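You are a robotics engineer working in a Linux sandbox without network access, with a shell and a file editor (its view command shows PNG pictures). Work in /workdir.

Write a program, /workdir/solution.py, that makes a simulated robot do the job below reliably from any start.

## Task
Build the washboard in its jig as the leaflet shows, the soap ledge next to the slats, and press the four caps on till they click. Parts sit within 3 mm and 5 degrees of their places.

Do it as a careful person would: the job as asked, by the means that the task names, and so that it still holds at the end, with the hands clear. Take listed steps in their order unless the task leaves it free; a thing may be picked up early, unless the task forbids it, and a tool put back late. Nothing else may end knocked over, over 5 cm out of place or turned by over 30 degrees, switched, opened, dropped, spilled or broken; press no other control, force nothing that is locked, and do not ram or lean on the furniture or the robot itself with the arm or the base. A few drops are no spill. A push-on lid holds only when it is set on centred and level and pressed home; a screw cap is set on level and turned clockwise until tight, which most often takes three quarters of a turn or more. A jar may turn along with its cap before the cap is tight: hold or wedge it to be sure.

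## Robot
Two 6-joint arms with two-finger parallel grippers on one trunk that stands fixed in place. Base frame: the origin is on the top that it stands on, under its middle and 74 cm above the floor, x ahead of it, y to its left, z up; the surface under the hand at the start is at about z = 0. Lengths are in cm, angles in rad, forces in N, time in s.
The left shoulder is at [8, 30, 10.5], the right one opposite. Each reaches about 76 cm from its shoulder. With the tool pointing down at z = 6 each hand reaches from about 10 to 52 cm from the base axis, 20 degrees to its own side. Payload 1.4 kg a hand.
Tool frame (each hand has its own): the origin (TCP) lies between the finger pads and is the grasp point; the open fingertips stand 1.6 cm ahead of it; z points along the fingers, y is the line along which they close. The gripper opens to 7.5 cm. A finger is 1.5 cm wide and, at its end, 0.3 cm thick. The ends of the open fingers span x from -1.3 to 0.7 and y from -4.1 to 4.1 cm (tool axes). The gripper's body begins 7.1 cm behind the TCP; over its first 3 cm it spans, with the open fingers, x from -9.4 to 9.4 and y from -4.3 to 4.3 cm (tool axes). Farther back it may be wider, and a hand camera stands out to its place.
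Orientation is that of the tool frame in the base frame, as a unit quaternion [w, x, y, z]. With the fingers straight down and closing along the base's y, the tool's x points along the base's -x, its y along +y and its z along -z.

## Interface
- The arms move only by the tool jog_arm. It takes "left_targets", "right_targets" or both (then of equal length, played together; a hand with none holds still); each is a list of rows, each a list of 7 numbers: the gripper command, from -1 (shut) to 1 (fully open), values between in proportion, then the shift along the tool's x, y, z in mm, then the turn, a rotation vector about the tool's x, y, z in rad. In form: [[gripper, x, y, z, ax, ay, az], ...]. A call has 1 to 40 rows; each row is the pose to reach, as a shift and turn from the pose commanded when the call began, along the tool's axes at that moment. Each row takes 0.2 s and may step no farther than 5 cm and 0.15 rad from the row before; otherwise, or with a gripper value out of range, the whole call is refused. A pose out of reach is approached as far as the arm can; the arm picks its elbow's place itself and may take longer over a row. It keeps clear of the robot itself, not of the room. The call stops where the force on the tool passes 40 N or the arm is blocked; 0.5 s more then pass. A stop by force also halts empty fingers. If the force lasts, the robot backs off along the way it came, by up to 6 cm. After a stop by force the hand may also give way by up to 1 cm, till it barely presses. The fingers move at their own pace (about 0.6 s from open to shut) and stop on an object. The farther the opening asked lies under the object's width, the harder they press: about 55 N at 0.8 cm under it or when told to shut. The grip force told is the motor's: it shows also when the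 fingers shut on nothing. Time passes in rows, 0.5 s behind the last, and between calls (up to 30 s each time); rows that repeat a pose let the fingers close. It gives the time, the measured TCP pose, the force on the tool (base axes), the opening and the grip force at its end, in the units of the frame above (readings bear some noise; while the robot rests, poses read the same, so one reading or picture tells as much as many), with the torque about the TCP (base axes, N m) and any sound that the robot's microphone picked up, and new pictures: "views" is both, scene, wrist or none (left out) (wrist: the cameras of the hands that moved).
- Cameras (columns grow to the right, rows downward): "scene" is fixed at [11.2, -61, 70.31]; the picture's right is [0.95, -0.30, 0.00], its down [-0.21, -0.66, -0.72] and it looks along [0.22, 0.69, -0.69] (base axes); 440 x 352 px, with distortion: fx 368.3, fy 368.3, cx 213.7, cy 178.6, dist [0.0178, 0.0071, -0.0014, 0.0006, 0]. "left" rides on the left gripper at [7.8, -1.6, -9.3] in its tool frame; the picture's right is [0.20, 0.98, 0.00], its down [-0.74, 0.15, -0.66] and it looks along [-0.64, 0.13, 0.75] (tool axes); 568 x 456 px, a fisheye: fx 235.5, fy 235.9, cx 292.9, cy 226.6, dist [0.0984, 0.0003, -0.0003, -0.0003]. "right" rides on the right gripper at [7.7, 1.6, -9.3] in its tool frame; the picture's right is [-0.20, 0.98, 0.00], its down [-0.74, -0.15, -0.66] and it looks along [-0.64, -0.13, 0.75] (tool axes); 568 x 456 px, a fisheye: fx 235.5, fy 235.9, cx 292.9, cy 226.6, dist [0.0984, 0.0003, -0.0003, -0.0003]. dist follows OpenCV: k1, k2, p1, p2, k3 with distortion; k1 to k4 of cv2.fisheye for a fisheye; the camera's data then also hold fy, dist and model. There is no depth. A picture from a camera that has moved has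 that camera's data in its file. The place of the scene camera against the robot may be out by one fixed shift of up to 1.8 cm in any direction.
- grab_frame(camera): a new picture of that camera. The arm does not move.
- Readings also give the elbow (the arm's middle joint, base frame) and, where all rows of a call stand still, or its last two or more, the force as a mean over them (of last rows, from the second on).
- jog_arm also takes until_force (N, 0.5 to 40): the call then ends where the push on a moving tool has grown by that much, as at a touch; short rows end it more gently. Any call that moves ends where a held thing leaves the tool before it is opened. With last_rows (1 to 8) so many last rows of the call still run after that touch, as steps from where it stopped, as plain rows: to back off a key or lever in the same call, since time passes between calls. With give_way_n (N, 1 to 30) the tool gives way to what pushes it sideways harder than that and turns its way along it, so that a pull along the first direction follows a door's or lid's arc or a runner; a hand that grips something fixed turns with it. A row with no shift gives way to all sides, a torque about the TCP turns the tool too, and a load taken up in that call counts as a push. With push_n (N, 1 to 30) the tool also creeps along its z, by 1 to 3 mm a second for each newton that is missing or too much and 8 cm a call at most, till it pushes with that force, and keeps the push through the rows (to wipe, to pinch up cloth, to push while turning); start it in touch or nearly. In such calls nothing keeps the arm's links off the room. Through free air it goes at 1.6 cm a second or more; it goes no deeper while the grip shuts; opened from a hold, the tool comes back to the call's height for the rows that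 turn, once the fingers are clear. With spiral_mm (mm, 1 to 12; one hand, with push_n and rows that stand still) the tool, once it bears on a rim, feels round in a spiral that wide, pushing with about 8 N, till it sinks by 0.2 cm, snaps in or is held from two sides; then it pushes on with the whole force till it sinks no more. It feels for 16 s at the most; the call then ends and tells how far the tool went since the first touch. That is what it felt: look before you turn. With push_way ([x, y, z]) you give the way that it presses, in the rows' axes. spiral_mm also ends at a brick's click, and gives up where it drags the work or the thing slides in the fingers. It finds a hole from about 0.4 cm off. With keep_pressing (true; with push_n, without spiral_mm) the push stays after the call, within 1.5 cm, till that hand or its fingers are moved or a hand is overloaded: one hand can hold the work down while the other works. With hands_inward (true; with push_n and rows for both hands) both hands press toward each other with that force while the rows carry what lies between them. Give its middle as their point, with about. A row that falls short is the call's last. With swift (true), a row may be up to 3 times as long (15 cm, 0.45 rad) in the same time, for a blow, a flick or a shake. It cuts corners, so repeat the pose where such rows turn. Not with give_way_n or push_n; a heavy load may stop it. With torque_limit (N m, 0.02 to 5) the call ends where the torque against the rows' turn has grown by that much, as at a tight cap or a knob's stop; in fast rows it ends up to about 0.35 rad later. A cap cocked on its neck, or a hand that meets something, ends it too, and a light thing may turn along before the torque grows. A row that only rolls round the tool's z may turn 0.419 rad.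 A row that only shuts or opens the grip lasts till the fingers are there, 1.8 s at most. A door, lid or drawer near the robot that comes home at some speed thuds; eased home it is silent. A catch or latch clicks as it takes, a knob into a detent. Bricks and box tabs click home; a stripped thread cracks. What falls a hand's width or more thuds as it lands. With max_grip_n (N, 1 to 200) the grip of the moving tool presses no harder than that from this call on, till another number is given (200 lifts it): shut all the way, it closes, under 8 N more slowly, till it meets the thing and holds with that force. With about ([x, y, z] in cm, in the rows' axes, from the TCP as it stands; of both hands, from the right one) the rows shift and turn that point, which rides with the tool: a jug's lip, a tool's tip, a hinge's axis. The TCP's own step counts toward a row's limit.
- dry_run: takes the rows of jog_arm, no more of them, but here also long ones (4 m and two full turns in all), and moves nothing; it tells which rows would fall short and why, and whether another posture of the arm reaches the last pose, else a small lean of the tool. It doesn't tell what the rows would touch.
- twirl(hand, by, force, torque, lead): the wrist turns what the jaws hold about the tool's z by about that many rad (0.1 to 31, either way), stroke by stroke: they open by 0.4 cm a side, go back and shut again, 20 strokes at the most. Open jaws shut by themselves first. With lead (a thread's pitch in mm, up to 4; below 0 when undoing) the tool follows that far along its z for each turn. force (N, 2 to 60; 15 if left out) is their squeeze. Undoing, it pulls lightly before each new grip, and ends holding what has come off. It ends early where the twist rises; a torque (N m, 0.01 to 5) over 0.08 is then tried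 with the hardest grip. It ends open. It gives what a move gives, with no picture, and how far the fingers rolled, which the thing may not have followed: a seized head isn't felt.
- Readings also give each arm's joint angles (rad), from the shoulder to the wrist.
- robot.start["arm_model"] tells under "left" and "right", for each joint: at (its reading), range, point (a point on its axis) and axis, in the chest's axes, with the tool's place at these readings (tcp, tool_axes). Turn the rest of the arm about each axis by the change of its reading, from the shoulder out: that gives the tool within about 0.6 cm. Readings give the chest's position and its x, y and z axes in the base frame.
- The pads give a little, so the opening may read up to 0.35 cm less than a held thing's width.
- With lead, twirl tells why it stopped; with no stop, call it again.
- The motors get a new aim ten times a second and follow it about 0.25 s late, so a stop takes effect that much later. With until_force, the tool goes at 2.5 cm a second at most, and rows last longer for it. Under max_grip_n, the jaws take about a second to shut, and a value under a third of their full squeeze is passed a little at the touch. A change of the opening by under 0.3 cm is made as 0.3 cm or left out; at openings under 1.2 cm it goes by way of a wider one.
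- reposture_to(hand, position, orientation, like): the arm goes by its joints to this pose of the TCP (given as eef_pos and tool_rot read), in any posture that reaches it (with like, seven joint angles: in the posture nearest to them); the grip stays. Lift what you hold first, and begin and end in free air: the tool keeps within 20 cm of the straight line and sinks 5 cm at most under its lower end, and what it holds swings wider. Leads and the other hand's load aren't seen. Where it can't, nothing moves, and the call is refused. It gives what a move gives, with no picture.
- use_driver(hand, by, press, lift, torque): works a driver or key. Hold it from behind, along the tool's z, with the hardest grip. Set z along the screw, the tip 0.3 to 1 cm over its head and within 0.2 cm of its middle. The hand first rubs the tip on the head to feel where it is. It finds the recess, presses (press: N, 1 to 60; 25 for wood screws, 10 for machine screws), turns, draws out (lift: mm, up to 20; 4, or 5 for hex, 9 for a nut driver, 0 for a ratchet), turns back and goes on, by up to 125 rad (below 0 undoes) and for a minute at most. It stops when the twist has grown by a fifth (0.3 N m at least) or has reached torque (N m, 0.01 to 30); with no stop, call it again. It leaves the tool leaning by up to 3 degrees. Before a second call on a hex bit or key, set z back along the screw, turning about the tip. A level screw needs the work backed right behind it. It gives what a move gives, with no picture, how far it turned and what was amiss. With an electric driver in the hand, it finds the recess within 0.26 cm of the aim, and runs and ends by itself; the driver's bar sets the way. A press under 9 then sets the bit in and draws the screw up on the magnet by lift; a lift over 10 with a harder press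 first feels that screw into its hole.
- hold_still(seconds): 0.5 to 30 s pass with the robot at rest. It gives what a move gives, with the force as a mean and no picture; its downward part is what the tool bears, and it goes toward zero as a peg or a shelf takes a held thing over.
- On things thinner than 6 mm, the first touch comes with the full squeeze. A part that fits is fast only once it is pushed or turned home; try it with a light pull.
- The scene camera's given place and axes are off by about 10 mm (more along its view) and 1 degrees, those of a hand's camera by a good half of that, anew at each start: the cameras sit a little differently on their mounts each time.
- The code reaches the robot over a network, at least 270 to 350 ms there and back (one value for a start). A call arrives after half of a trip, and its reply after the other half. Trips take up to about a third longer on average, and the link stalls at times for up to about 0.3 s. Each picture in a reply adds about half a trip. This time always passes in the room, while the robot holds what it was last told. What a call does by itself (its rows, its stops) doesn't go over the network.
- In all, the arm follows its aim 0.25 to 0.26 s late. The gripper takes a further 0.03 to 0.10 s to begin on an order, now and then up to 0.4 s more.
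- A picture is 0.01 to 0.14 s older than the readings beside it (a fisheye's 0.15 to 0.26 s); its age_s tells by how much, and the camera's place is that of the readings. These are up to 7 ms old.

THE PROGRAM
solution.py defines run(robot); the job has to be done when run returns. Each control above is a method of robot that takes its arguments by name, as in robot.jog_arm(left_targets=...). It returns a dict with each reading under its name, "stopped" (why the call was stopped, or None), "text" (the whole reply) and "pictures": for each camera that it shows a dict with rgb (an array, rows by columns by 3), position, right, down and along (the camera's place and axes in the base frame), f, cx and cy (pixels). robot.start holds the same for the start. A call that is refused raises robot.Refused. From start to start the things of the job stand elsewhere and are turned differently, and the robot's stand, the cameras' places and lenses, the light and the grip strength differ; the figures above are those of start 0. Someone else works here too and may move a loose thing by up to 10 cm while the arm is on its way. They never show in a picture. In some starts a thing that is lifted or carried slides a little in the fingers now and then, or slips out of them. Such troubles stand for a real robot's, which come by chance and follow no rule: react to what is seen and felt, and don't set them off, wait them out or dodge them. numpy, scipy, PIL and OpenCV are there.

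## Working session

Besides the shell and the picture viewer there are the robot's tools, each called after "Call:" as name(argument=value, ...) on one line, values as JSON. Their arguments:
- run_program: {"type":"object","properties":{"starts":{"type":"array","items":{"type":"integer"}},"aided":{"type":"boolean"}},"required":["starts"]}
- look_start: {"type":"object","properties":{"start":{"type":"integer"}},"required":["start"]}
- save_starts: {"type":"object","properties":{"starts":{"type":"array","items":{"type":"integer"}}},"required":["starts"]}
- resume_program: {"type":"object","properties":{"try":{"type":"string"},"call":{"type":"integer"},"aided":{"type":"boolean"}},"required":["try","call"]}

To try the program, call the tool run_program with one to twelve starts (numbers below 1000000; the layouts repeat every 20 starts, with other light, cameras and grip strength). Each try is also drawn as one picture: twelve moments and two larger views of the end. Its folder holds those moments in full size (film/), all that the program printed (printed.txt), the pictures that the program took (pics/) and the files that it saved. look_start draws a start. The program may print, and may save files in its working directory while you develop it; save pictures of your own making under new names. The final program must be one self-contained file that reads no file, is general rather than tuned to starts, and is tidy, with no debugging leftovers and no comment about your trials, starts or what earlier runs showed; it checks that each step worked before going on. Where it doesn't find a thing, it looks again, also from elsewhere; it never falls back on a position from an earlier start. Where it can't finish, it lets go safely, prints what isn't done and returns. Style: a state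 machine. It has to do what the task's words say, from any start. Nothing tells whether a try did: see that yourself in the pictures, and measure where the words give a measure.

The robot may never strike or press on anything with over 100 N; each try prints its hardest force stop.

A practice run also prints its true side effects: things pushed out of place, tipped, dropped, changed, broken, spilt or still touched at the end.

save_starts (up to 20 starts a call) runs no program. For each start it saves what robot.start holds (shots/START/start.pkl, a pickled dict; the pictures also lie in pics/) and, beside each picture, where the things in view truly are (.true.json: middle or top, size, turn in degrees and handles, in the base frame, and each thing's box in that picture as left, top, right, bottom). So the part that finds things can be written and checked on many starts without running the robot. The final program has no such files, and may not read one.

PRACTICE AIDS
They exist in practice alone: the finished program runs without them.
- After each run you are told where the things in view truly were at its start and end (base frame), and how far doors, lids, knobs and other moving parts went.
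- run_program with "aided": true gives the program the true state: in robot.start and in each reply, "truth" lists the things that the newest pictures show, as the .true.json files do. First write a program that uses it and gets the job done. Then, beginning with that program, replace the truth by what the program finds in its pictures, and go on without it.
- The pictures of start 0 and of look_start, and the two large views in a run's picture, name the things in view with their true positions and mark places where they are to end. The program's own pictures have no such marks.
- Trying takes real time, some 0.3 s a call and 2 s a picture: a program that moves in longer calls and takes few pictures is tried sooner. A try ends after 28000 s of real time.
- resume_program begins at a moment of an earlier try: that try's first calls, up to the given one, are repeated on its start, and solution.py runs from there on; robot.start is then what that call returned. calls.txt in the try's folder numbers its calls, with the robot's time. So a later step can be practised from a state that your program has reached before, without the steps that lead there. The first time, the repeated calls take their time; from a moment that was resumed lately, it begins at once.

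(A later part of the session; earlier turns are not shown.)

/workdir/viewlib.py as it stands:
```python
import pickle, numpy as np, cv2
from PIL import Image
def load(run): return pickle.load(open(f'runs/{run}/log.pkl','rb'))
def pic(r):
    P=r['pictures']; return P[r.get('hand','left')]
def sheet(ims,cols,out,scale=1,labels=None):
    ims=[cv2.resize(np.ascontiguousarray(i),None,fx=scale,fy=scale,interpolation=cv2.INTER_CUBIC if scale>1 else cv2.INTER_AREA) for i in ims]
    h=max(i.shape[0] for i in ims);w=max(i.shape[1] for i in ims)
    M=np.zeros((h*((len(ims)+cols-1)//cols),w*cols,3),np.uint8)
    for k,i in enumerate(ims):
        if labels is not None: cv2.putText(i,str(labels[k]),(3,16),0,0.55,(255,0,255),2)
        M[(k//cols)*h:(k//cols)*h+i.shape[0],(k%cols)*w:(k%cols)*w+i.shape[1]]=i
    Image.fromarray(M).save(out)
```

```bash
cd /workdir && cat src/p2.py src/p3.py
```

```text
# ---------------------------------------------------------------- pictures

CLUTTER = 0.12
SAMPLES_PER_CLUE = 6.
PROFILE_STEP = 0.5
FINE_REACH, WIDE_REACH = 4, 30


class Lens:
    """A fisheye lens."""

    def __init__(self, picture):
        self.focal = np.array([picture['f'], picture['fy']])
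        self.centre = np.array([picture['cx'], picture['cy']])
        self.size = np.array(picture['rgb'].shape[1::-1])
        self.terms = np.r_[np.array(picture['dist'], float)[::-1], 1]
        self.angles = np.linspace(0, 1.7, 2000)
        self.radii = self.bend(self.angles)

    def bend(self, angle):
        return angle * np.polyval(self.terms, angle * angle)

    def project(self, points):
        across = np.hypot(points[..., 0], points[..., 1]) + 1e-12
        radius = self.bend(np.arctan2(across, points[..., 2]))
        return points[..., :2] * (radius / across)[..., None] * self.focal + self.centre

    def rays(self, pixels):
        flat = (pixels - self.centre) / self.focal
        radius = np.hypot(flat[..., 0], flat[..., 1]) + 1e-12
        angle = np.interp(radius, self.radii, self.angles)
        return np.concatenate([flat * (np.sin(angle) / radius)[..., None], np.cos(angle)[..., None]], -1)

    def shows(self, pixels, margin=4):
        inside = ((pixels > margin) & (pixels < self.size - 1 - margin)).all(-1)
        return inside & (np.linalg.norm(pixels - self.centre, axis=-1) < 280 - margin)


def sample(image, pixels):
    columns, rows = (pixels[..., i].astype(np.float32) for i in (0, 1))
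    return cv2.remap(image, columns, rows, cv2.INTER_CUBIC, borderMode=cv2.BORDER_REPLICATE)


def crosses(origin, reciprocal, low, high):
    """Which rays from the origin pass through the box."""
    a, b = (low - origin) * reciprocal, (high - origin) * reciprocal
    leave = np.maximum(a, b).min(1)
    return (np.minimum(a, b).max(1) <= leave) & (leave > 0)


def cast(rays, items, table):
    """Depth, item number, paint and normal of what each ray from the origin meets. Items are (shape, pose)."""
    up = table[:3, 2]
    depth = np.minimum(table[:3, 3] @ up / np.minimum(rays @ up, -1e-3), 1e4)
    who, paint, normal = np.full(len(rays), -1), np.full(len(rays), PAINT['table']), np.tile(up, (len(rays), 1))
    for number, (shape, frame) in enumerate(items):
        turn = frame[:3, :3]
        origin, ways = -turn.T @ frame[:3, 3], rays @ turn + 1e-12
        near = np.flatnonzero(crosses(origin, 1 / ways, shape.low, shape.high))
        ways, reciprocal = ways[near], 1 / ways[near]
        for planes, colour, low, high in shape.pieces if len(near) else ():
            close = np.flatnonzero(crosses(origin, reciprocal, low, high))
            slope = ways[close] @ planes[:, :3].T
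            meet = -(planes[:, :3] @ origin + planes[:, 3]) / slope
            enter = np.where(slope < 0, meet, -1e9)
            face, enter, leave = enter.argmax(1), enter.max(1), np.where(slope > 0, meet, 1e9).min(1)
            hit = (enter > 0) & (enter < leave) & (enter < depth[near[close]])
            at = near[close[hit]]
            depth[at], who[at], paint[at], normal[at] = enter[hit], number, colour, planes[face[hit], :3] @ turn.T
    return depth, who, paint, normal


def edge_points(lens, shape, frame, spacing):
    """Rows of point, pixel, normal in the picture and weight along the edges that face the camera."""
    towards = inv(frame)[:3, 3] - shape.points
    a, b = (shape.normal_a * towards).sum(1) > 0, (shape.normal_b * towards).sum(1) > 0
    index = np.flatnonzero(((a != b) | (a & b & shape.sharp)) & (shape.weight > 0))
    points = apply(frame, shape.points[index])
    pixels = lens.project(points)
    along = (lens.project(points + 0.01 * shape.tangent[index] @ frame[:3, :3].T) - pixels) / 0.01
    scale = np.linalg.norm(along, axis=1) + 1e-9
    spaced = np.diff(np.floor(np.cumsum(np.minimum(scale * shape.length[index] / spacing, 1))), prepend=0) > 0
    rows = np.c_[points, pixels, -along[:, 1] / scale, along[:, 0] / scale, shape.weight[index]]
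    return rows[spaced & lens.shows(pixels) & (points[:, 2] > 0.5)]


def visible_edges(lens, items, table, wanted, spacing):
    """Samples of the wanted items' edges that the picture should show, with the change of tone across each."""
    found = [edge_points(lens, *items[number], spacing) for number in wanted]
    item, rows = np.repeat(wanted, [len(rows) for rows in found]), np.vstack(found)
    points, pixels, normals = rows[:, :3], rows[:, 3:5], rows[:, 5:7]
    rays = lens.rays(pixels + np.array([-1.6, 1.6, -0.3, 0.3])[:, None, None] * normals)
    depth, who, paint, facing = (values.reshape(4, len(rows), *values.shape[1:])
                                 for values in cast(rays.reshape(-1, 3), items, table))
    distance, spots = np.linalg.norm(points, axis=1), rays * depth[..., None]

    def one_face(a, b):
        level = np.abs(((spots[a] - spots[b]) * facing[a]).sum(1)) < 0.08
        return (paint[a] == paint[b]) & ((facing[a] * facing[b]).sum(1) > 0.8) & level

    def one_side(a, b):
        close = np.abs(depth[a] - depth[b]) < 0.06 * distance
        return one_face(a, b) | ((who[a] == who[b]) & (paint[a] == paint[b]) & close & (paint[0] != paint[1]))

    keep = np.minimum(depth[2], depth[3]) > 0.99 * distance - 0.05
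    keep &= ~one_face(0, 1) & ~one_face(2, 3) & one_side(0, 2) & one_side(1, 3)
    behind = depth[:2] > 1.01 * distance + 0.25
    upward = np.clip(facing[:2] @ table[:3, 2], -0.3, 1)
    light = (0.42 + 0.58 * upward) * np.where(behind, 0.5 + 0.32 * upward[::-1], 1)
    tones = tone(COLOURS[paint[:2]] * light[..., None])
    change = tones[1] - tones[0]
    weight = rows[:, 7] * np.clip(np.linalg.norm(change, axis=1) / 0.5, 0.3, 1)
    slope = np.stack([((lens.project(points + nudge) - pixels) * normals).sum(1) / 1e-3
                      for nudge in np.eye(3) * 1e-3], 1)
    return SimpleNamespace(item=item[keep], point=points[keep], pixel=pixels[keep], normal=normals[keep],
                           weight=weight[keep], slope=slope[keep], change=change[keep],
                           paint=paint[:, keep], facing=facing[:, keep], who=who[:, keep])


def edge_candidates(image, edges, reach):
    """Where, within reach along each sample's normal, the picture has a fitting edge, and how well it fits."""
    offsets = np.arange(-reach - 3, reach + 3.01, PROFILE_STEP)
    line = edges.pixel[:, None] + offsets[:, None] * edges.normal[:, None]
    tangent = edges.normal[:, None, ::-1] * (1, -1)
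    profile = sum(sample(image, line + k * tangent) for k in (-1, 0, 1)) / 3
    steep = np.linalg.norm(gaussian_filter1d(profile, 0.7 / PROFILE_STEP, axis=1, order=1)[:, 6:-6], axis=2)
    tones = tone(gaussian_filter1d(profile, 0.7 / PROFILE_STEP, axis=1))
    change, expected = tones[:, 10:-2] - tones[:, 2:-10], 0.9 * edges.change[:, None]
    miss = change - expected
    tolerance = 0.05 + 0.5 * expected.std(2) + 0.1 * np.abs(change.mean(2))
    match = np.exp(-0.5 * (miss.var(2) / tolerance ** 2 + (miss.mean(2) / 0.55) ** 2))
    size = (change ** 2).sum(2)
    crest = (steep[:, 1:-1] > steep[:, :-2]) & (steep[:, 1:-1] >= steep[:, 2:])
    quality = np.where(crest, (match * size / (size + 0.04))[:, 1:-1], 0)
    best, row = np.argsort(-quality, 1)[:, :6 if reach > 8 else 3], np.arange(len(quality))[:, None]
    a, b, c = (steep[row, best + k] for k in range(3))
    fine = np.clip(0.5 * (a - c) / np.minimum(a - 2 * b + c, -1e-9), -1, 1)
    return -reach + PROFILE_STEP * (best + 1 + fine), quality[row, best]


def twist_rows(edges, chosen, frame):
    """How the chosen samples move along their normals with a twist of the frame that carries them."""
    slope, turn = edges.slope[chosen], frame[:3, :3]
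    return np.c_[slope @ turn, np.cross(edges.point[chosen] - frame[:3, 3], slope) @ turn]


def anneal(rows, weight, offsets, quality, mean, root, guess, reach):
    """Fits a state to edge candidates, from many beginnings and with an ever narrower kernel.

    The state's prior has the given mean and the covariance root @ root.T; rows @ state are the samples'
    offsets. Returns the new mean and root, and how well each sample is met.
    """
    spread = rows @ root
    size, modes = np.linalg.eigh(spread.T @ spread / len(rows))
    strong = np.flatnonzero(size > 1e-5)[-14 if reach > FINE_REACH else 0:]
    size, modes = np.sqrt(size[strong]), modes[:, strong]
    spread, offsets = spread @ modes, offsets - (rows @ mean)[:, None]
    unit = np.eye(len(size))
    first = np.linalg.solve(spread.T @ spread + unit, spread.T @ (rows @ (guess - mean)))
    beginnings = np.random.default_rng(0).normal(size=(min(48, int(reach ** 2) // 6), len(size)))
    tries = first + np.r_[np.zeros((1, len(size))), beginnings * np.minimum(1, reach / 5 / size)]
    for width in np.geomspace(0.4 * reach, max(0.7, reach / 14), 8):
        pull = quality * np.exp(-0.5 * ((offsets - (tries @ spread.T)[..., None]) / width) ** 2)
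        total = pull.sum(2)
        trust = weight * total / (total + CLUTTER) / (SAMPLES_PER_CLUE * width ** 2)
        aim = (pull * offsets).sum(2) / (total + 1e-12)
        information = (spread.T * trust[:, None]) @ spread + unit
        tries = np.linalg.solve(information, ((trust * aim) @ spread)[..., None])[..., 0]
    total = (quality * np.exp(-0.5 * ((offsets - (tries @ spread.T)[..., None]) / width) ** 2)).sum(2)
    best = np.argmax(np.log1p(total / CLUTTER) @ weight / SAMPLES_PER_CLUE - 0.5 * (tries ** 2).sum(1))
    shrink = np.linalg.cholesky(np.linalg.inv(information[best])) - unit
    return (mean + root @ (modes @ tries[best]), root + root @ modes @ shrink @ modes.T,
            total[best] / (total[best] + CLUTTER))


# ---------------------------------------------------------------- the arms' kinematics

JOINTS = [0, 1, 3, 4, 5, 6]
WOBBLE = np.r_[[0.15] * 3, [0.006] * 3]
ARM_ERRORS = np.r_[[0.01] * 6, [0.3] * 3, [0.008] * 3, [0.008] * 4, [0.3] * 3, [0.04] * 3, WOBBLE]


class Chain:
    """Forward and inverse kinematics of one arm, for stacks of joint angles or poses."""

    def __init__(self, model, chest):
        self.home, self.limits = np.array(model['at'])[JOINTS], np.array(model['range'])[JOINTS]
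        self.points, axes = np.array(model['point'])[JOINTS] + chest, np.array(model['axis'])[JOINTS]
        self.axes = axes / np.linalg.norm(axes, axis=1)[:, None]
        self.tool = framed(np.array(model['tcp']) + chest, Rotation.from_matrix(np.array(model['tool_axes']).T))
        self.roll_sense = np.sign(self.axes[5] @ self.tool[:3, 2])
        self.screws = np.zeros((6, 4, 4))
        self.screws[:, :3, :3] = np.cross(np.eye(3), self.axes[:, None])
        self.screws[:, :3, 3] = np.cross(self.points, self.axes)

    def forward(self, angles):
        """The tool's poses, their Jacobians in the tool's axes, and a point on each joint's axis."""
        frame, axes, points = np.tile(np.eye(4), (len(angles), 1, 1)), [], []
        for screw, axis, point, angle in zip(self.screws, self.axes, self.points, (angles - self.home).T):
            axes.append(frame[:, :3, :3] @ axis)
            points.append(frame[:, :3, :3] @ point + frame[:, :3, 3])
            angle = angle[:, None, None]
            frame = frame @ (np.eye(4) + np.sin(angle) * screw + (1 - np.cos(angle)) * (screw @ screw))
        frame, axes, points = frame @ self.tool, np.stack(axes, 1), np.stack(points, 1)
        columns = [np.cross(axes, frame[:, None, :3, 3] - points) @ frame[:, :3, :3], axes @ frame[:, :3, :3]]
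        return frame, np.concatenate(columns, 2).swapaxes(1, 2), points

    def solve(self, poses):
        """Joint angles for the poses, and how far these stay from their limits (below 0 if out of reach)."""
        poses = poses.reshape(-1, 4, 4)
        home_wrist = inv(self.tool) @ np.r_[self.points[5], 1]
        wrist = (poses @ home_wrist)[:, :2] - self.points[0, :2]
        bearing = np.arctan2(wrist[:, 1], wrist[:, 0])
        angles = np.tile([0, 0.5, 1.2, 1.2, np.pi / 2, 0], (len(poses), 1))
        angles[:, 0] = bearing * self.axes[0, 2]
        angles[:, 5] = wrap(bearing - heading(poses)) * self.roll_sense
        scale = np.r_[1, 1, 1, 20, 20, 20]
        busy, miss = np.arange(len(poses)), np.zeros(len(poses))
        for _ in range(14):
            frame, jacobian, _ = self.forward(angles[busy])
            error, jacobian = diff(frame, poses[busy]) * scale, jacobian * scale[:, None]
            miss[busy] = np.abs(error).max(1)
            back = jacobian.swapaxes(1, 2)
            change = np.linalg.solve(back @ jacobian + 0.1 * np.eye(6), back @ error[..., None])[..., 0]
            angles[busy] += change / np.maximum(1, np.abs(change).max(1, keepdims=True) / 0.5)
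            busy = busy[miss[busy] > 1e-3]
            if not len(busy):
                break
        angles[:, 5] = wrap(angles[:, 5])
        slack = np.minimum(angles - self.limits[:, 0], self.limits[:, 1] - angles).min(1)
        return angles, np.where(miss < 0.01, slack, -1)

    def error_basis(self, frame):
        """How each of the arm's errors twists the tool: joint zeros, mounting, sag, the hand's seat, wobble."""
        _, (jacobian,), (points,) = self.forward(self.solve(frame)[0])
        tip, axes = frame[:3, 3], frame[:3, :3] @ jacobian[3:]
        loads = ((points[2] + 2 * points[3] + tip) / 4, (2 * points[3] + tip) / 3, (points[3] + tip) / 2, tip)
        sag = [jacobian[:, j] * np.cross(axes[:, j], load - points[j])[2] / 20 for j, load in enumerate(loads, 1)]
        return np.c_[jacobian, adjoint(inv(frame) @ pose(*self.points[0])), np.array(sag).T, np.eye(6), np.eye(6)]
```

```bash
cd /workdir && cat src/p4.py src/p6.py
```

```text
# ---------------------------------------------------------------- moving an arm

ROW_SHIFT, ROW_TURN = 3.0, 0.11
DITHER = np.array([6, 13, 13, 11, 10, 12]) * 1e-3


class Trouble(Exception):
    """A step did not go as planned."""


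def camera_pose(picture):
    return framed(picture['position'], Rotation.from_matrix(np.c_[picture['right'], picture['down'], picture['along']]))


def between(start, end, shares, turn=None):
    """Poses on the straight way between two poses, turning about the vertical by the given angle."""
    turn = wrap(heading(end) - heading(start)) if turn is None else turn
    first, last = np.eye(4), np.eye(4)
    first[:3, :3], last[:3, :3] = start[:3, :3], end[:3, :3]
    rest = diff(first, pose(yaw=-turn) @ last)
    poses = pose(yaw=shares * turn) @ first @ step(shares[:, None] * rest)
    poses[:, :3, 3] = start[:3, 3] + shares[:, None] * (end - start)[:3, 3]
    return poses


class Arm:
    """One arm: its readings, the pose last commanded, and the estimate of where its hand truly is."""

    def __init__(self, robot, name, first_slot):
        self.robot, self.name = robot, name
        self.chain = Chain(robot.start['arm_model'][name], np.array(robot.start['chest position']))
        self.take(robot.start)
        self.lens = Lens(robot.start['pictures'][name])
        self.eye = self.stated_eye = inv(self.read) @ camera_pose(robot.start['pictures'][name])
        self.command = self.last_look = self.read
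        self.lag, self.opening, self.errors = np.eye(4), FULL_OPENING, np.zeros(len(ARM_ERRORS))
        self.error_slot = first_slot + np.arange(len(ARM_ERRORS))
        self.eye_slot = first_slot + len(ARM_ERRORS) + np.arange(6)

    def take(self, reply):
        w, x, y, z = reply[self.name + '_tool_rot']
        self.read = framed(reply[self.name + '_eef_pos'], Rotation.from_quat([x, y, z, w]))
        self.width, self.reply = reply[self.name + '_width'], reply

    def memory(self, read):
        """How much of the wobble seen in the last picture still holds at this reading."""
        moved = np.linalg.norm(diff(self.last_look, read) * (1, 1, 1, 20, 20, 20))
        return 1.0 if moved < 0.02 else 0.96 * np.exp(-moved / 30)

    def error(self, read):
        basis = self.chain.error_basis(read)
        basis[:, -6:] *= self.memory(read)
        return step(basis @ self.errors)

    @property
    def tool(self):
        return self.read @ self.error(self.read)

    def reading_for(self, tool):
        return tool @ inv(self.error(tool @ inv(self.error(tool))))

    def play(self, poses, **options):
        """Commands the poses, one to a row. Returns the reason if the robot stopped before the last."""
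        while len(poses):
            twists = diff(self.command, poses[:40])
            count = max(1, int(np.cumprod(np.linalg.norm(twists[:, 3:], axis=1) < 1.6).sum()))
            grip = 2 * self.opening / FULL_OPENING - 1
            rows = [[float(grip), *(twist * (10, 10, 10, 1, 1, 1)).tolist()] for twist in twists[:count]]
            self.take(self.robot.jog_arm(**{self.name + '_targets': rows}, **options))
            if self.reply['stopped']:
                self.command = self.read @ inv(self.lag)
                return self.reply['stopped']
            self.command, poses = poses[count - 1], poses[count:]
        return None

    def line(self, start, end, pace=1.0):
        """Rows from one pose to another that start and end gently and turn the way the wrist can."""
        (first, last), _ = self.chain.solve(np.array([start, end]))
        swing = (last - first)[0] * self.chain.axes[0, 2] - (last - first)[5] * self.chain.roll_sense
        turn = swing + wrap(heading(end) - heading(start) - swing)
        twist = diff(start, end)
        length = max(np.linalg.norm(twist[:3]) / ROW_SHIFT, max(abs(turn), np.linalg.norm(twist[3:])) / ROW_TURN)
        speed = np.minimum(1, np.convolve(np.ones(int(length / pace) + 2), np.ones(3) / 3))[:-1]
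        return between(start, end, np.cumsum(speed) / speed.sum(), turn)

    def way(self, stops, pace=1.0):
        """Rows that take the tool through the true poses in straight lines."""
        aims = [self.command] + [self.reading_for(stop) @ inv(self.lag) for stop in stops]
        return self.within_limits(np.concatenate([self.line(start, end, pace) for start, end in zip(aims, aims[1:])]))

    def within_limits(self, rows):
        """The rows, bent where they would bring a joint near its limit."""
        allowed = self.chain.forward(np.clip(self.chain.solve(rows)[0], *(self.chain.limits + (0.07, -0.07)).T))[0]
        if np.abs(allowed - rows)[:, :3, 3].max() > 7:
            raise Trouble('the way is out of reach')
        return allowed

    def shaken(self, poses, strength):
        """The poses with the joints rocked to and fro, which frees them of their friction."""
        rock = (strength * (-1.) ** np.arange(len(poses)))[:, None] * DITHER
        return poses @ step(rock @ self.chain.forward(self.chain.solve(poses[-1])[0])[1][0].T)

    def move(self, *stops, pace=1.0, settle=False):
        """Moves through free air. With settle, the arm is shaken to rest on the last pose."""
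        rows = self.way(stops, pace)
        strength = np.r_[np.linspace(1.1, 0.35, 10 if settle else 0), 0, 0]
        stop = self.play(np.r_[rows, self.shaken(np.tile(rows[-1], (len(strength), 1, 1)), strength)])
        if stop:
            raise Trouble(stop)
        if settle:
            self.lag = inv(self.command) @ self.read

    def grip(self, opening, rows=3, **options):
        self.opening = opening
        self.play(np.tile(self.command, (rows, 1, 1)), **options)

    def picture(self):
        picture = self.robot.grab_frame(camera=self.name)['pictures'][self.name]
        self.read = camera_pose(picture) @ inv(self.stated_eye)
        return SimpleNamespace(arm=self, image=picture['rgb'].astype(np.float32), read=self.read, width=self.width,
                               basis=self.chain.error_basis(self.read))

    def sees(self, tools, points):
        """Which of the points the camera shows past the open fingers, for each pose of the tool."""
        local = apply(inv(tools @ self.eye), points)
        pixels = self.lens.project(local)
        columns, rows = (np.clip(pixels[..., i] / 4, 0, self.lens.size[i] // 4 - 1).astype(int) for i in (0, 1))
        return self.lens.shows(pixels, 12) & self.free_view[rows, columns]

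    def free_view(self):
        rows, columns = np.indices(self.lens.size[::-1] // 4)
        rays = self.lens.rays(4. * np.c_[columns.ravel(), rows.ravel()])
        hand = [(shape, inv(self.eye) @ frame) for shape, frame in hand_items(FULL_OPENING)]
        return (cast(rays, hand, pose(z=-1e3))[1] < 0).reshape(rows.shape)


def hand_items(width):
    return [(FINGERS[side], pose(y=side * width / 2)) for side in (-1, 1)] + [(PALM, np.eye(4))]


# ---------------------------------------------------------------- planning

def vantage(arm, points, lowest, farthest):
    """The reachable pose of the tool that shows the points best, with the hand above lowest and short of farthest."""
    middle = points.mean(0)
    inward = (arm.chain.points[0] - middle) * (1, 1, 0)
    inward /= np.linalg.norm(inward)
    yaw, pitch, lean, back, height = grid(np.arange(-180, 180, 22.5) * DEG, np.array([-25, -10, 5]) * DEG,
                                          np.array([0, 12, 24]) * DEG, np.arange(-4, 25, 4), np.arange(12, 33, 4))
    leaning = step(lean[:, None] * np.r_[0, 0, 0, np.cross(inward, (0, 0, 1))])
    tools = leaning @ pose(yaw=yaw) @ pose(pitch=-pitch) @ DOWN
    cameras = middle + back[:, None] * inward + height[:, None] * (0, 0, 1)
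    tools[:, :3, 3] = cameras - tools[:, :3, :3] @ arm.eye[:3, 3]
    hand = apply(tools, hand_points(FULL_OPENING)[::6])
    fit = (hand[..., 2].min(1) > lowest) & (hand[..., 0].max(1) < farthest)
    tools, cameras = tools[fit], cameras[fit]
    sight = cameras[:, None] - points
    distance = np.linalg.norm(sight, axis=2)
    worth = arm.sees(tools, points).mean(1) ** 2 * (sight[..., 2] / distance ** 1.5).mean(1)
    angles, slack = arm.chain.solve(tools)
    worth *= (slack > 0.12) / (1 + 0.05 * np.abs(angles - arm.chain.solve(arm.read)[0]).sum(1))
    if not worth.any():
        raise Trouble('no view of the place')
    return tools[worth.argmax()]


def patch(x, y, half_length, half_width):
    """Points spread over a rectangle on the table."""
    return np.c_[tuple(grid(x + half_length * np.linspace(-1, 1, 7), y + half_width * np.linspace(-1, 1, 7), [1.]))]


HANDLING = {
    'stile': SimpleNamespace(width=2.4, y=0., tip=0.2, spots=(-10.6, -6.2, -3.2, -0.2, 2.8, 5.8), best=-5., turns=1),
    'name board': SimpleNamespace(width=1.1, y=-2., tip=1., spots=np.arange(-4.5, 4.6, 1.5), best=-0.5, turns=1),
    'slat': SimpleNamespace(width=1.2, y=0., tip=1., spots=np.arange(-4.5, 4.6, 1.5), best=-0.5, turns=2),
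    'strip': SimpleNamespace(width=2.4, y=0., tip=0.25, spots=np.arange(-10.4, 4, 3), best=-4., turns=2),
    'cap': SimpleNamespace(width=1.8, y=0., tip=-0.4, spots=(0.,), best=0., turns=24),
}
PITCHES = np.array([-20, -10, 0, 8, 16, 24, 30]) * DEG
LEAFLET = Shape([(np.vstack([box((16.3, 50), both(30), [0]), box((34, 50), both(30), [30])]), 'white', 0)])
APPROACH_GAP, RELEASE_GAP = 1.4, 0.7


def symmetries(kind):
    turns = HANDLING[kind].turns
    return pose(yaw=np.arange(turns) * 2 * np.pi / turns)


def grips(kind):
    """The poses that the tool may take on a part, in the part's axes, and what each costs."""
    how = HANDLING[kind]
    spot, flip, pitch = grid(how.spots, (0, np.pi)[:2 if how.turns == 1 else 1], PITCHES)
    tips = pose(spot, how.y, how.tip + 0.6 * np.abs(np.sin(pitch)), yaw=flip)
    cost = 0.12 * np.abs(spot * np.cos(flip) - how.best) + (np.abs(pitch - 4 * DEG) / (25 * DEG)) ** 2
    return tips @ pose(pitch=-pitch) @ DOWN @ pose(x=-0.1, z=-FINGER_TIP), cost


def clearance(world, frames, points, limit, without=None):
    """How far the points, carried by each of the frames, stay from the table, the leaflet and the known things."""
    points = apply(frames, points)
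    flat = points.reshape(-1, 3)
    obstacles = [(body.shape, body.pose) for body in world.known() if not body.holder and body is not without]
    obstacles += [(LEAFLET, body.pose) for body in world.of_kind('jig') if body.pose is not None]
    distances = [shape.distance(apply(inv(frame), flat), limit) for shape, frame in obstacles]
    return np.min(distances + [np.minimum(flat[:, 2], limit)], 0).reshape(points.shape[:-1]).min(-1)


def stance_cost(world, arm, tools, opening, without=None):
    """What it costs to bring the tool to each pose; infinite where it can't get there or would hit something."""
    shape, tools = tools.shape[:-2], tools.reshape(-1, 4, 4)
    slack = np.minimum(arm.chain.solve(tools)[1], arm.chain.solve(raised(tools, 2.5))[1] + 0.04)
    room = np.full(len(tools), -1.)
    room[slack > 0.1] = clearance(world, tools[slack > 0.1], hand_points(opening), 0.5, without)
    cost = 0.12 / np.maximum(slack - 0.05, 1e-3) + 10 * np.maximum(0.3 - room, 0)
    return np.where(room > 0.03, cost, np.inf).reshape(shape)


def plan_transfer(world, body, goal):
    """The cheapest way for one hand to take the body from where it lies to the goal, or None."""
    options, costs = grips(body.kind)
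    width, turns, plans = HANDLING[body.kind].width, symmetries(body.kind), []
    picks, places = body.pose @ turns[:, None] @ options, goal @ turns[:, None] @ options
    for arm in world.arms:
        picking = stance_cost(world, arm, picks, width + APPROACH_GAP)
        placing = stance_cost(world, arm, places, width + RELEASE_GAP, body)
        swing = np.abs(wrap(heading(picks)[:, None] - heading(places)))
        total = costs + picking[:, None] + placing + 0.3 * swing
        first, second, option = np.unravel_index(total.argmin(), total.shape)
        plans.append(SimpleNamespace(arm=arm, body=body, cost=total.min(), grip=turns[first] @ options[option],
                                     turn=turns[second] @ inv(turns[first])))
    best = min(plans, key=lambda plan: plan.cost)
    return best if np.isfinite(best.cost) else None


def route(world, arm, target, load=None):
    """Stops that take the tool to the target over all that is in the way, as low as will do."""
    start, points = arm.tool, hand_points(arm.opening)
    if load:
        points = np.vstack([points, apply(load.pose, load.shape.outline)])
    margin = 0.7 if load else 1.5
    for level in np.arange(min(start[2, 3], target[2, 3]), 20, 0.75):
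        stops = [raised(end, max(0, level - end[2, 3])) for end in (start, target)]
        rows = arm.within_limits(arm.line(*stops, pace=0.5))
        if clearance(world, rows, points, margin + 0.1).min() > margin:
            return [stop for stop, end in zip(stops, (start, target)) if stop[2, 3] > end[2, 3] + 0.05] + [target]
    raise Trouble('no free way')
```

```bash
cd /workdir && cat src/p5.py && cat dv.py devtail.py e4.py
```

```text
# ---------------------------------------------------------------- searching a picture

CELL = 0.25
BENCH = np.array([[4., -64.], [62., 52.]])
LOOKALIKE = {'wood': ('wood', 'table'), 'blue': ('blue',), 'teal': ('teal', 'mint'), 'plate': ('plate',),
             'yellow': ('yellow',), 'white': ('white',)}


def grain(tones):
    """Strength and direction of the edges in a map, as two channels of the doubled angle."""
    down, right = np.gradient(cv2.GaussianBlur(tones, (0, 0), 0.6), axis=(0, 1))
    pair = np.dstack([(right ** 2 - down ** 2).sum(2), 2 * (right * down).sum(2)])
    return cv2.GaussianBlur(pair / (np.linalg.norm(pair, axis=2, keepdims=True) + 0.01), (0, 0), 1.0)


def paint_shares(tones):
    """For each group of look-alike paints, how likely it is that a cell shows it."""
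    miss = tones[..., None, :] - TONES
    light = miss.mean(-1)
    likely = np.exp(-0.5 * (3 * miss.var(-1) / 0.12 ** 2 + (light / np.where(light < 0, 0.5, 0.35)) ** 2))
    likely /= likely.sum(-1, keepdims=True) + 0.01
    return np.dstack([likely[..., [PAINT[name] for name in names]].sum(-1) for names in LOOKALIKE.values()])


@functools.cache
def template(kind):
    """The weights of the paint and edge channels for the top view of a kind of part."""
    shape = SHAPES[kind]
    half = int(np.hypot(*shape.high[:2]) / CELL) + 5
    y, x = (np.indices((2 * half + 1,) * 2) - half) * CELL
    rays = np.c_[x.ravel(), y.ravel(), np.full(x.size, -500.)] / 500
    depth, who, paint, _ = (values.reshape(*x.shape, -1)[..., 0]
                            for values in cast(rays, [(shape, pose(z=-500))], pose(z=-501)))
    ring = (cv2.dilate(np.uint8(who == 0), np.ones((7, 7))) > 0) & (who < 0)
    masks = np.dstack([np.isin(paint, [PAINT[name] for name in names]) & (who == 0) for names in LOOKALIKE.values()])
    areas = masks.sum((0, 1))
    paints = (masks / np.maximum(areas, 1) - ring[..., None] / ring.sum()) * np.sqrt(areas) / np.sqrt(areas).sum()
    edges = grain(np.dstack([0.4 * depth, TONES[paint]]))
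    return np.dstack([paints, 2 * edges / np.linalg.norm(edges, axis=2).sum()]).astype(np.float32)


def top_view(view, height, corners, scenery):
    """Paint and edge channels of the picture laid onto a level plane, blank where the scenery hides it."""
    y, x = np.mgrid[corners[0, 1]:corners[1, 1]:CELL, corners[0, 0]:corners[1, 0]:CELL]
    local = apply(inv(view.camera), np.dstack([x, y, np.full(x.shape, height)]))
    pixels, distance = view.arm.lens.project(local), np.linalg.norm(local, axis=2)
    tones = tone(sample(cv2.GaussianBlur(view.image, (0, 0), 0.8), pixels))
    rays = (local / distance[..., None])[::2, ::2]
    hidden = (cast(rays.reshape(-1, 3), scenery, inv(view.camera))[1] >= 0).reshape(rays.shape[:2])
    hidden = cv2.resize(cv2.dilate(np.uint8(hidden), np.ones((2, 2))), x.shape[::-1]) > 0
    shown = view.arm.lens.shows(pixels) & ~hidden & (distance < 3 * (view.camera[2, 3] - height))
    return (np.dstack([paint_shares(tones), grain(tones)]) * shown[..., None]).astype(np.float32)


def matches(channels, kind, yaws, count):
    """The best few (x, y, yaw) of the kind's template in the channels, in cm from their corner."""
    weights = template(kind)
    used = np.flatnonzero(np.abs(weights).sum((0, 1)) > 0)
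    size, half = len(weights), len(weights) // 2
    full = [cv2.getOptimalDFTSize(side + half) for side in channels.shape[:2]]
    spectra = rfft2(channels[..., used], full, axes=(0, 1))
    scores = []
    for yaw in yaws:
        spin = cv2.getRotationMatrix2D((half, half), -yaw / DEG, 1)
        turned = np.dstack([cv2.warpAffine(weights[..., k], spin, (size, size)) for k in used])
        turned[..., -2:] = turned[..., -2:] @ pose(yaw=2 * yaw)[:2, :2].T
        score = irfft2((spectra * rfft2(turned[::-1, ::-1], full, axes=(0, 1))).sum(2), full)
        scores.append(score[half:half + channels.shape[0], half:half + channels.shape[1]])
    scores, found = np.array(scores), []
    for _ in range(count):
        turn, row, column = np.unravel_index(scores.argmax(), scores.shape)
        if scores[turn, row, column] < 0.25:
            break
        found.append((column * CELL, row * CELL, yaws[turn], scores[turn, row, column]))
        alike = np.abs(wrap(yaws - yaws[turn])) < 12 * DEG
        scores[alike, max(0, row - 6):row + 7, max(0, column - 6):column + 7] = 0
    return found


# ---------------------------------------------------------------- the estimate of the scene

FIXTURES = ('jig', 'stile board', 'slat board')
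INVENTORY = {'jig': 1, 'stile board': 1, 'slat board': 1, 'strip': 2, 'name board': 1, 'stile': 2, 'slat': 5, 'cap': 4}
EYE_ERRORS = np.r_[[0.55] * 3, [0.006] * 3]
DRIFT = np.array([0.01, 0.01, 0.002, 1e-4, 1e-4, 5e-4])


class Body:
    """A thing in the scene. Its pose is None till it is found, and is given in the tool's axes while it is held."""

    def __init__(self, kind, first_slot):
        self.kind, self.shape, self.slot = kind, SHAPES[kind], first_slot + np.arange(6)
        self.pose = self.holder = self.match = None
        self.steady = False


class World:
    """All things and both arms' errors, with their joint covariance."""

    def __init__(self, robot):
        own = np.r_[ARM_ERRORS, EYE_ERRORS]
        self.arms = [Arm(robot, name, number * len(own)) for number, name in enumerate(('left', 'right'))]
        kinds = [kind for kind, count in INVENTORY.items() for _ in range(count)]
        self.bodies = [Body(kind, 2 * len(own) + 6 * number) for number, kind in enumerate(kinds)]
        self.cov = np.diag(np.r_[own, own, np.ones(6 * len(kinds))] ** 2)

    def of_kind(self, kind):
        return [body for body in self.bodies if body.kind == kind]

    def known(self):
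        return [body for body in self.bodies if body.pose is not None]

    def fade(self, slot, keep, spread):
        self.cov[slot] *= keep
        self.cov[:, slot] *= keep
        self.cov[slot, slot] += np.square(spread)

    def put(self, body, frame, spread, holder=None):
        body.pose, body.holder, body.steady = frame, holder, False
        self.fade(body.slot, 0, spread)

    def loosen(self, body, spread):
        body.steady = False
        self.fade(body.slot, 1, spread)

    def prior(self):
        return np.zeros(len(self.cov)), np.linalg.cholesky(self.cov + 1e-12 * np.eye(len(self.cov)))

    def commit(self, view, belief):
        state, root = belief
        for arm in self.arms:
            arm.errors, arm.eye = arm.errors + state[arm.error_slot], arm.eye @ step(state[arm.eye_slot])
        for body in self.known():
            body.pose = body.pose @ step(state[body.slot])
        self.cov = root @ root.T
        view.camera = self.layout(view, 0 * state)[0]

    def layout(self, view, state):
        """The camera's pose, and the hand and the known bodies in its axes, with the state added."""
        arm = view.arm
        eye = arm.eye @ step(state[arm.eye_slot])
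        camera = view.read @ step(view.basis @ (arm.errors + state[arm.error_slot])) @ eye
        items = [(shape, inv(eye) @ frame) for shape, frame in hand_items(view.width)]
        items += [(body.shape, inv(eye if body.holder else camera) @ body.pose @ step(state[body.slot]))
                  for body in self.known()]
        return camera, items

    def fit(self, view, belief, group):
        """Matches the group's edges, or with no group the fingers', from coarse to fine. Returns the new belief."""
        arm, owners = view.arm, [None] * 3 + self.known()
        wanted = [owners.index(body) for body in group] or [0, 1]
        fitted, reach = belief, WIDE_REACH
        for body in group:
            body.match = SimpleNamespace(size=0, support=0, evidence=0)
        while True:
            camera, items = self.layout(view, fitted[0])
            edges = visible_edges(arm.lens, items, inv(camera), wanted, 3 if reach < 8 else 5)
            if len(edges.item) < 8:
                return belief
            rows = np.zeros((len(edges.item), len(self.cov)))
            rows[:, arm.eye_slot] = -twist_rows(edges, slice(None), np.eye(4))
            for number in wanted if group else ():
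                chosen, body = edges.item == number, owners[number]
                rows[np.ix_(chosen, body.slot)] = twist_rows(edges, chosen, items[number][1])
                if not body.holder:
                    carried = rows[np.ix_(chosen, arm.eye_slot)] @ adjoint(inv(arm.eye)) @ view.basis
                    rows[np.ix_(chosen, arm.error_slot)] = carried
            doubt = np.percentile(np.linalg.norm(rows @ belief[1], axis=1), 80)
            reach = reach if reach == FINE_REACH else int(np.clip(4 * doubt, FINE_REACH + 2, reach))
            offsets, quality = edge_candidates(view.image, edges, reach)
            *fitted, met = anneal(rows, edges.weight, offsets + (rows @ fitted[0])[:, None], quality,
                                  *belief, fitted[0], reach)
            if reach == FINE_REACH:
                break
            reach = max(FINE_REACH, reach // 3)
        view.edges, view.met = edges, met
        for number, body in zip(wanted, group):
            weight = edges.weight * (edges.item == number)
            body.match = SimpleNamespace(size=weight.sum(), support=weight @ met / (weight.sum() + 1e-9),
                                         evidence=weight @ (met - 0.4))
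        return fitted

    def look(self, arm):
        """Takes a picture and brings the estimate up to date with it."""
        view = arm.picture()
        keep = arm.memory(view.read)
        arm.errors[-6:] *= keep
        arm.last_look = view.read
        self.fade(arm.error_slot[-6:], keep, WOBBLE * np.sqrt(1 - keep ** 2))
        for body in self.known():
            self.fade(body.slot, 1, DRIFT)
        belief = self.prior()
        if view.width > FULL_OPENING - 0.2:
            belief = self.fit(view, belief, [])
        steady = [body for body in self.known() if body.steady]
        if steady:
            belief = self.fit(view, belief, steady)
        for body in self.known():
            if not body.steady:
                fitted = self.fit(view, belief, [body])
                if body.match.support > 0.45:
                    belief, body.steady = fitted, not body.holder and body.match.size > 15
        self.commit(view, belief)
        return view

    def locate(self, view, body, guesses, spread):
        """Fits the body from each guess and keeps the best fit, if it is good. Returns whether it was."""
        before, results = (body.pose, body.holder, body.steady, self.cov.copy()), []
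        for guess in guesses:
            self.put(body, guess, spread, body.holder)
            results.append((self.fit(view, self.prior(), [body]), guess, body.match))
        if results:
            belief, body.pose, body.match = max(results, key=lambda result: result[2].evidence)
            if body.match.support > 0.5 and body.match.size > 0.3 * self.full_size(view, body):
                self.commit(view, belief)
                body.steady = not body.holder
                return True
        body.pose, body.holder, body.steady, self.cov = before
        return False

    def full_size(self, view, body):
        """About how many edge samples the body's outline would give if nothing hid it."""
        middle = (view.arm.eye if body.holder else view.camera)[:3, 3] - body.pose[:3, 3]
        return 2 * (body.shape.high - body.shape.low)[:2].sum() * view.arm.lens.focal[0] / np.linalg.norm(middle) / 3
import pickle,time,json,sys
from viewlib import *
import wb
from wb import *
np.set_printoptions(suppress=True,precision=2,linewidth=200)
KIND={'notched stile':'stile','cover strip':'strip','ribbed slat':'slat','name board':'name board','stud cap':'cap','washboard jig':'jig','stile board':'stile board','slat board':'slat board'}
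def true_pose(t):
    k=KIND[t['name']];x,y,z=t['centre']
    z={'cap':z,'slat':z-.8,'name board':z-.8,'stile':z-1.68,'strip':z-.48}.get(k,0)
    return k,pose(x,y,z,yaw=np.radians(t['yaw']+(0 if k in('slat','name board') else 90)))
def truths(L):
    th={}
    for n,k,r in L:
        for t in r.get('truth',[]):
            if t['name'] in KIND: th[(t['name'],tuple(t['centre']))]=t
    return [true_pose(t) for t in th.values()]
class Fake:
    """hands out the logged pictures"""
    def __init__(s,L): s.start=L[0][2];s.L=L;s.i=0
    def grab_frame(s,camera): return s.L[s.i][2]
def looks(L,W,R):
    for i,(n,k,r) in enumerate(L):
        if n=='grab_frame':
            R.i=i;yield W.arms[k['camera']=='right']
        elif 'left_eef_pos' in r:
            for a in W.arms: a.take(r)
def overlay(W,view,scale=1.5,wanted=None):
    cam,items=W.layout(view,np.zeros(len(W.cov)))
    E=visible_edges(view.arm.lens,items,inv(cam),wanted or list(range(len(items))),3)
    at,q=edge_candidates(view.image,E,4);tot=(q*np.exp(-.5*(at/.7)**2)).sum(1)
    im=cv2.resize(view.image.astype(np.uint8),None,fx=scale,fy=scale,interpolation=cv2.INTER_CUBIC)
    for p,t in zip(E.pixel,tot):
        x,y=((p+.5)*scale-.5).round().astype(int);im[y:y+2,x:x+2]=(0,255,0) if t>.12 else (255,0,0)
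    return im
def show(T): d=diff(np.eye(4),T);return np.r_[T[:3,3],np.degrees([np.arcsin(T[2,1]),-np.arcsin(T[2,0]),heading(T)])]
def init_truth(W,TR,spread=(.06,.06,.03,.002,.002,.008)):
    for k,T in TR:
        b=[b for b in W.of_kind(k) if b.pose is None]
        if not b or (k=='cap' and T[2,3]<1): continue
        W.put(b[0],T,np.array(spread)*((1,1,.1,.1,.1,1) if k in FIXTURES else 1));b[0].steady=True
def old_log(run):
    """converts an early log to the recorder's form"""
    L=load(run);out=[('start',{},L[0])]
    for r in L[1:]:
        out.append(('jog_arm',{},r))
        if r.get('pictures'): out.append(('grab_frame',{'camera':r['hand']},r))
    return out


import pickle as _pickle
class Recorder:
    """dev: logs every reply"""
    def __init__(self, robot):
        self._robot = robot; self.start = robot.start; self.Refused = robot.Refused; self.log = [('start', {}, robot.start)]
    def __getattr__(self, name):
        def call(**kw):
            r = getattr(self._robot, name)(**kw); self.log.append((name, kw, r)); return r
        return call
    def save(self): _pickle.dump(self.log, open('log.pkl', 'wb'))
def run(robot):
    robot=Recorder(robot)
    arms=[Arm(robot,h,0) for h in('left','right')]
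    park={'left':pose(24,44,12)@DOWN,'right':pose(24,-44,12)@DOWN}
    try:
        arms[1].move(park['right'])
        for a,ys in zip(arms,((0,15,30),(-3,-20,-36))):
            for y in ys:
                T=vantage(a,patch(33,y,17,12),9,48)
                a.move(T);a.picture();print(a.name,y,T[:3,3].round(1),(T@a.eye)[:3,3].round(1),np.degrees(heading(T)).round(),T[:3,2].round(2))
            a.move(park[a.name])
    finally: robot.save()
```

```bash
cd /workdir; cat t4.py t7.py viewlib.py; ls runs runs/008_start0 runs/008_start0/pics; cat shots/0/pics/*scene*.true.json | head -c 2500
```

```text
from dv import *
L=load(sys.argv[1]);R=Fake(L);W=World(R);TR=truths(L);ims=[];chs=[]
for a in looks(L,W,R):
    t=time.time();view=W.look(a);print('look',a.name,round(time.time()-t,2),a.eye[:3,3]-a.stated_eye[:3,3],[(b.kind,int(b.match.size),round(b.match.support,2)) for b in W.known()])
    for kind in INVENTORY:
      for b in W.of_kind(kind):
        if b.pose is not None: continue
        t=time.time()
        fix=kind in FIXTURES
        z={'jig':1.8,'stile board':.7,'slat board':.7,'cap':1.8}.get(kind,2.5)
        _,items=W.layout(view,np.zeros(len(W.cov)))
        scen=items[:3]+[it for it,o in zip(items[3:],W.known()) if o.kind not in FIXTURES or fix]
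        ch=top_view(view,z,BENCH,scen);t1=time.time()
        yaws=np.radians(np.arange(-45,46,3) if fix else [0] if kind=='cap' else np.arange(-180,180,4) if kind in('stile','name board') else np.arange(-90,90,4))
        M=matches(ch,kind,yaws,3);t2=time.time()
        G=[pose(x+BENCH[0,0],y+BENCH[0,1],0 if fix else 1.6,yaw=w) for x,y,w,s in M]
        sp=[1.5,1.5,.01,5e-4,5e-4,.06] if fix else [.4,.4,.3,.01,.01,.001] if kind=='cap' else [.6,.5,.5,.03,.05,.04]
        ok=W.locate(view,b,G,np.array(sp))
        print('  ',kind,[np.round([x+4,y-64,np.degrees(w),s],2).tolist() for x,y,w,s in M],ok,show(b.pose) if ok else '',b.match and (int(b.match.size),round(b.match.support,2)),'t %.2f %.2f %.2f'%(t1-t,t2-t1,time.time()-t2))
        if not ok: break
    ims.append(overlay(W,view,1))
for k,T in TR:
    c=[b for b in W.of_kind(k) if b.pose is not None]
    if c: b=min(c,key=lambda b:np.linalg.norm(b.pose[:3,3]-T[:3,3]));print(k,show(T),show(b.pose)-show(T))
    else: print(k,'missing')
sheet(ims,3,'v/a.png')
from dv import *
def layout(s):
    th={}
    for k in(s,s+20):
      for c in ('scene','left','right'):
        for t in json.load(open(f'shots/{k}/pics/000_{c}.true.json'))['things']:
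            if t['name'] in KIND: th[(t['name'],tuple(t['centre']))]=t
    TR=[true_pose(t) for t in th.values()]
    if not any(k=='slat board' for k,T in TR):
        S=[T for k,T in TR if k=='slat'];N=[T for k,T in TR if k=='name board']
        TR.append(('slat board',pose(N[0][0,3]-11.3 if N else min(T[0,3] for T in S)+12.6,S[0][1,3]-3,0)))
    if not any(k=='jig' for k,T in TR):
        T=[T for k,T in TR if k=='slat board'][0];TR.append(('jig',pose(T[0,3]-.3,T[1,3]+25.6,0)))
    return TR
if __name__=='__main__':
  for s in range(20):
    W=World(SimpleNamespace(start=pickle.load(open(f'shots/{s}/start.pkl','rb'))));init_truth(W,layout(s));J=W.of_kind('jig')[0].pose;out=[];t=time.time()
    G=[('stile',pose(0,y,1.8)) for y in(-7.3,7.3)]+[('name board',pose(NAME_X,0,2.5,yaw=-np.pi/2))]+[('slat',pose(x,0,2.5,yaw=-np.pi/2)) for x in SLAT_X]+[('strip',pose(1.2,y,3.4)) for y in(-7.3,7.3)]+[('cap',pose(x,y,5.05)) for y in(7.3,-7.3) for x in STUD_X[::-1]]
    done=[]
    for k,g in G:
        P=[p for p in(plan_transfer(W,b,J@g) for b in W.of_kind(k) if b not in done and b.pose is not None) if p]
        if P:
            p=min(P,key=lambda p:p.cost);b=p.body;tip=apply(p.grip,[[.1,0,1.6]])[0]
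            out.append('%s%+.0f/%.0f(%.1f)'%(p.arm.name[0],tip[0],np.degrees(np.arcsin(p.grip[2,0]))*-1,p.cost))
        else:
            out.append('NONE');b=[b for b in W.of_kind(k) if b not in done][0]
        b.pose=J@g;done.append(b)
    print(s,J[:2,3],' '.join(out),'%.0fs'%(time.time()-t))
import pickle, numpy as np, cv2
from PIL import Image
def load(run): return pickle.load(open(f'runs/{run}/log.pkl','rb'))
def pic(r):
    P=r['pictures']; return P[r.get('hand','left')]
def sheet(ims,cols,out,scale=1,labels=None):
    ims=[cv2.resize(np.ascontiguousarray(i),None,fx=scale,fy=scale,interpolation=cv2.INTER_CUBIC if scale>1 else cv2.INTER_AREA) for i in ims]
    h=max(i.shape[0] for i in ims);w=max(i.shape[1] for i in ims)
    M=np.zeros((h*((len(ims)+cols-1)//cols),w*cols,3),np.uint8)
    for k,i in enumerate(ims):
        if labels is not None: cv2.putText(i,str(labels[k]),(3,16),0,0.55,(255,0,255),2)
        M[(k//cols)*h:(k//cols)*h+i.shape[0],(k%cols)*w:(k%cols)*w+i.shape[1]]=i
    Image.fromarray(M).save(out)
runs:
002_start1
003_start1
005_start1
006_start1
007_start1
008_start0
008_start10
008_start2
008_start4

runs/008_start0:
calls.txt
film
film.png
log.pkl
pics
printed.txt
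solution.py

runs/008_start0/pics:
000_left.json
000_left.png
000_right.json
000_right.png
000_scene.json
000_scene.png
004_left.json
004_left.png
006_left.json
006_left.png
009_left.json
009_left.png
014_right.json
014_right.png
017_right.json
017_right.png
019_right.json
019_right.png
{"time_s": 0.0, "things": [{"name": "notched stile", "centre": [33.6, 33.1, 3.3], "size": [2.4, 28.0, 3.3], "yaw": -87.0, "tilt": 0, "foot_top_z": [1.6, 4.9], "box": [148, 108, 234, 137]}, {"name": "cover strip", "centre": [38.1, 37.3, 2.1], "size": [2.4, 25.6, 0.9], "yaw": -88.0, "tilt": 0, "foot_top_z": [1.6, 2.5], "box": [163, 104, 240, 125]}, {"name": "notched stile", "centre": [38.7, 21.7, 3.3], "size": [2.4, 28.0, 3.3], "yaw": -88.0, "tilt": 0, "foot_top_z": [1.6, 4.9], "box": [173, 125, 263, 156]}, {"name": "cover strip", "centre": [38.5, 26.9, 2.1], "size": [2.4, 25.6, 0.9], "yaw": -88.0, "tilt": 0, "foot_top_z": [1.6, 2.5], "box": [173, 120, 252, 144]}, {"name": "ribbed slat", "centre": [26.2, -20.0, 2.4], "size": [17.0, 2.6, 2.6], "yaw": -90.0, "tilt": 0, "foot_top_z": [1.1, 3.7], "box": [214, 248, 244, 305]}, {"name": "ribbed slat", "centre": [30.6, -20.0, 2.4], "size": [17.0, 2.6, 2.6], "yaw": -90.0, "tilt": 0, "foot_top_z": [1.1, 3.7], "box": [231, 241, 265, 299]}, {"name": "ribbed slat", "centre": [35.0, -20.0, 2.4], "size": [17.0, 2.6, 2.6], "yaw": -90.0, "tilt": 0, "foot_top_z": [1.1, 3.7], "box": [247, 225, 285, 292]}, {"name": "ribbed slat", "centre": [39.4, -20.0, 2.4], "size": [17.0, 2.6, 2.6], "yaw": -90.0, "tilt": 0, "foot_top_z": [1.1, 3.7], "box": [261, 221, 304, 287]}, {"name": "ribbed slat", "centre": [43.8, -20.0, 2.4], "size": [17.0, 2.6, 2.6], "yaw": -90.0, "tilt": 0, "foot_top_z": [1.1, 3.7], "box": [284, 216, 322, 281]}, {"name": "name board", "centre": [50.1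, -20.0, 2.4], "size": [17.0, 5.4, 2.6], "yaw": -90.0, "tilt": 0, "foot_top_z": [1.1, 3.7], "box": [296, 209, 330, 264]}, {"name": "stud cap", "centre": [27.8, -32.8, 1.6], "size": [1.8, 1.8, 1.5], "yaw": 90.0, "tilt": 0, "foot_top_z": [0.8, 2.3], "box": [249, 315, 259, 327]}, {"name": "stud cap", "centre": [32.8, -32.8, 1.6], "size": [1.8, 1.8, 1.5], "yaw": 90.0, "tilt": 0, "foot_top_z": [0.8, 2.3], "box": [273, 308, 283, 320]}, {"name": "stud cap", "centre": [41.0, -33.9, 1.6], "size": [1.8, 1.8, 1.5], "yaw": 92.0, "tilt": 0, "foot_top_z": [0.8, 2.3], "box": [313, 301, 324, 312]}, {"name": "stud cap", "centre": [44.9, -32.8, 1.6], "size": [1.8, 1.8, 1.5], "yaw": 86.0, "tilt": 0, "foot_top_z": [0.8, 2.3], "box": [328, 291, 338, 301]}, {"name": "stile board", "centre": [38.4, 29.5, 0.8], "size": [21.0, 30.0, 1.6], "yaw": -88.0, "tilt": 0, "foot_top_z": [0.0, 1.6], "box": [157, 105, 267, 164]}, {"name": "slat board", "centre": [38.8, -23.0, 0.8], "size": [24.0, 30.0, 1.6],
```

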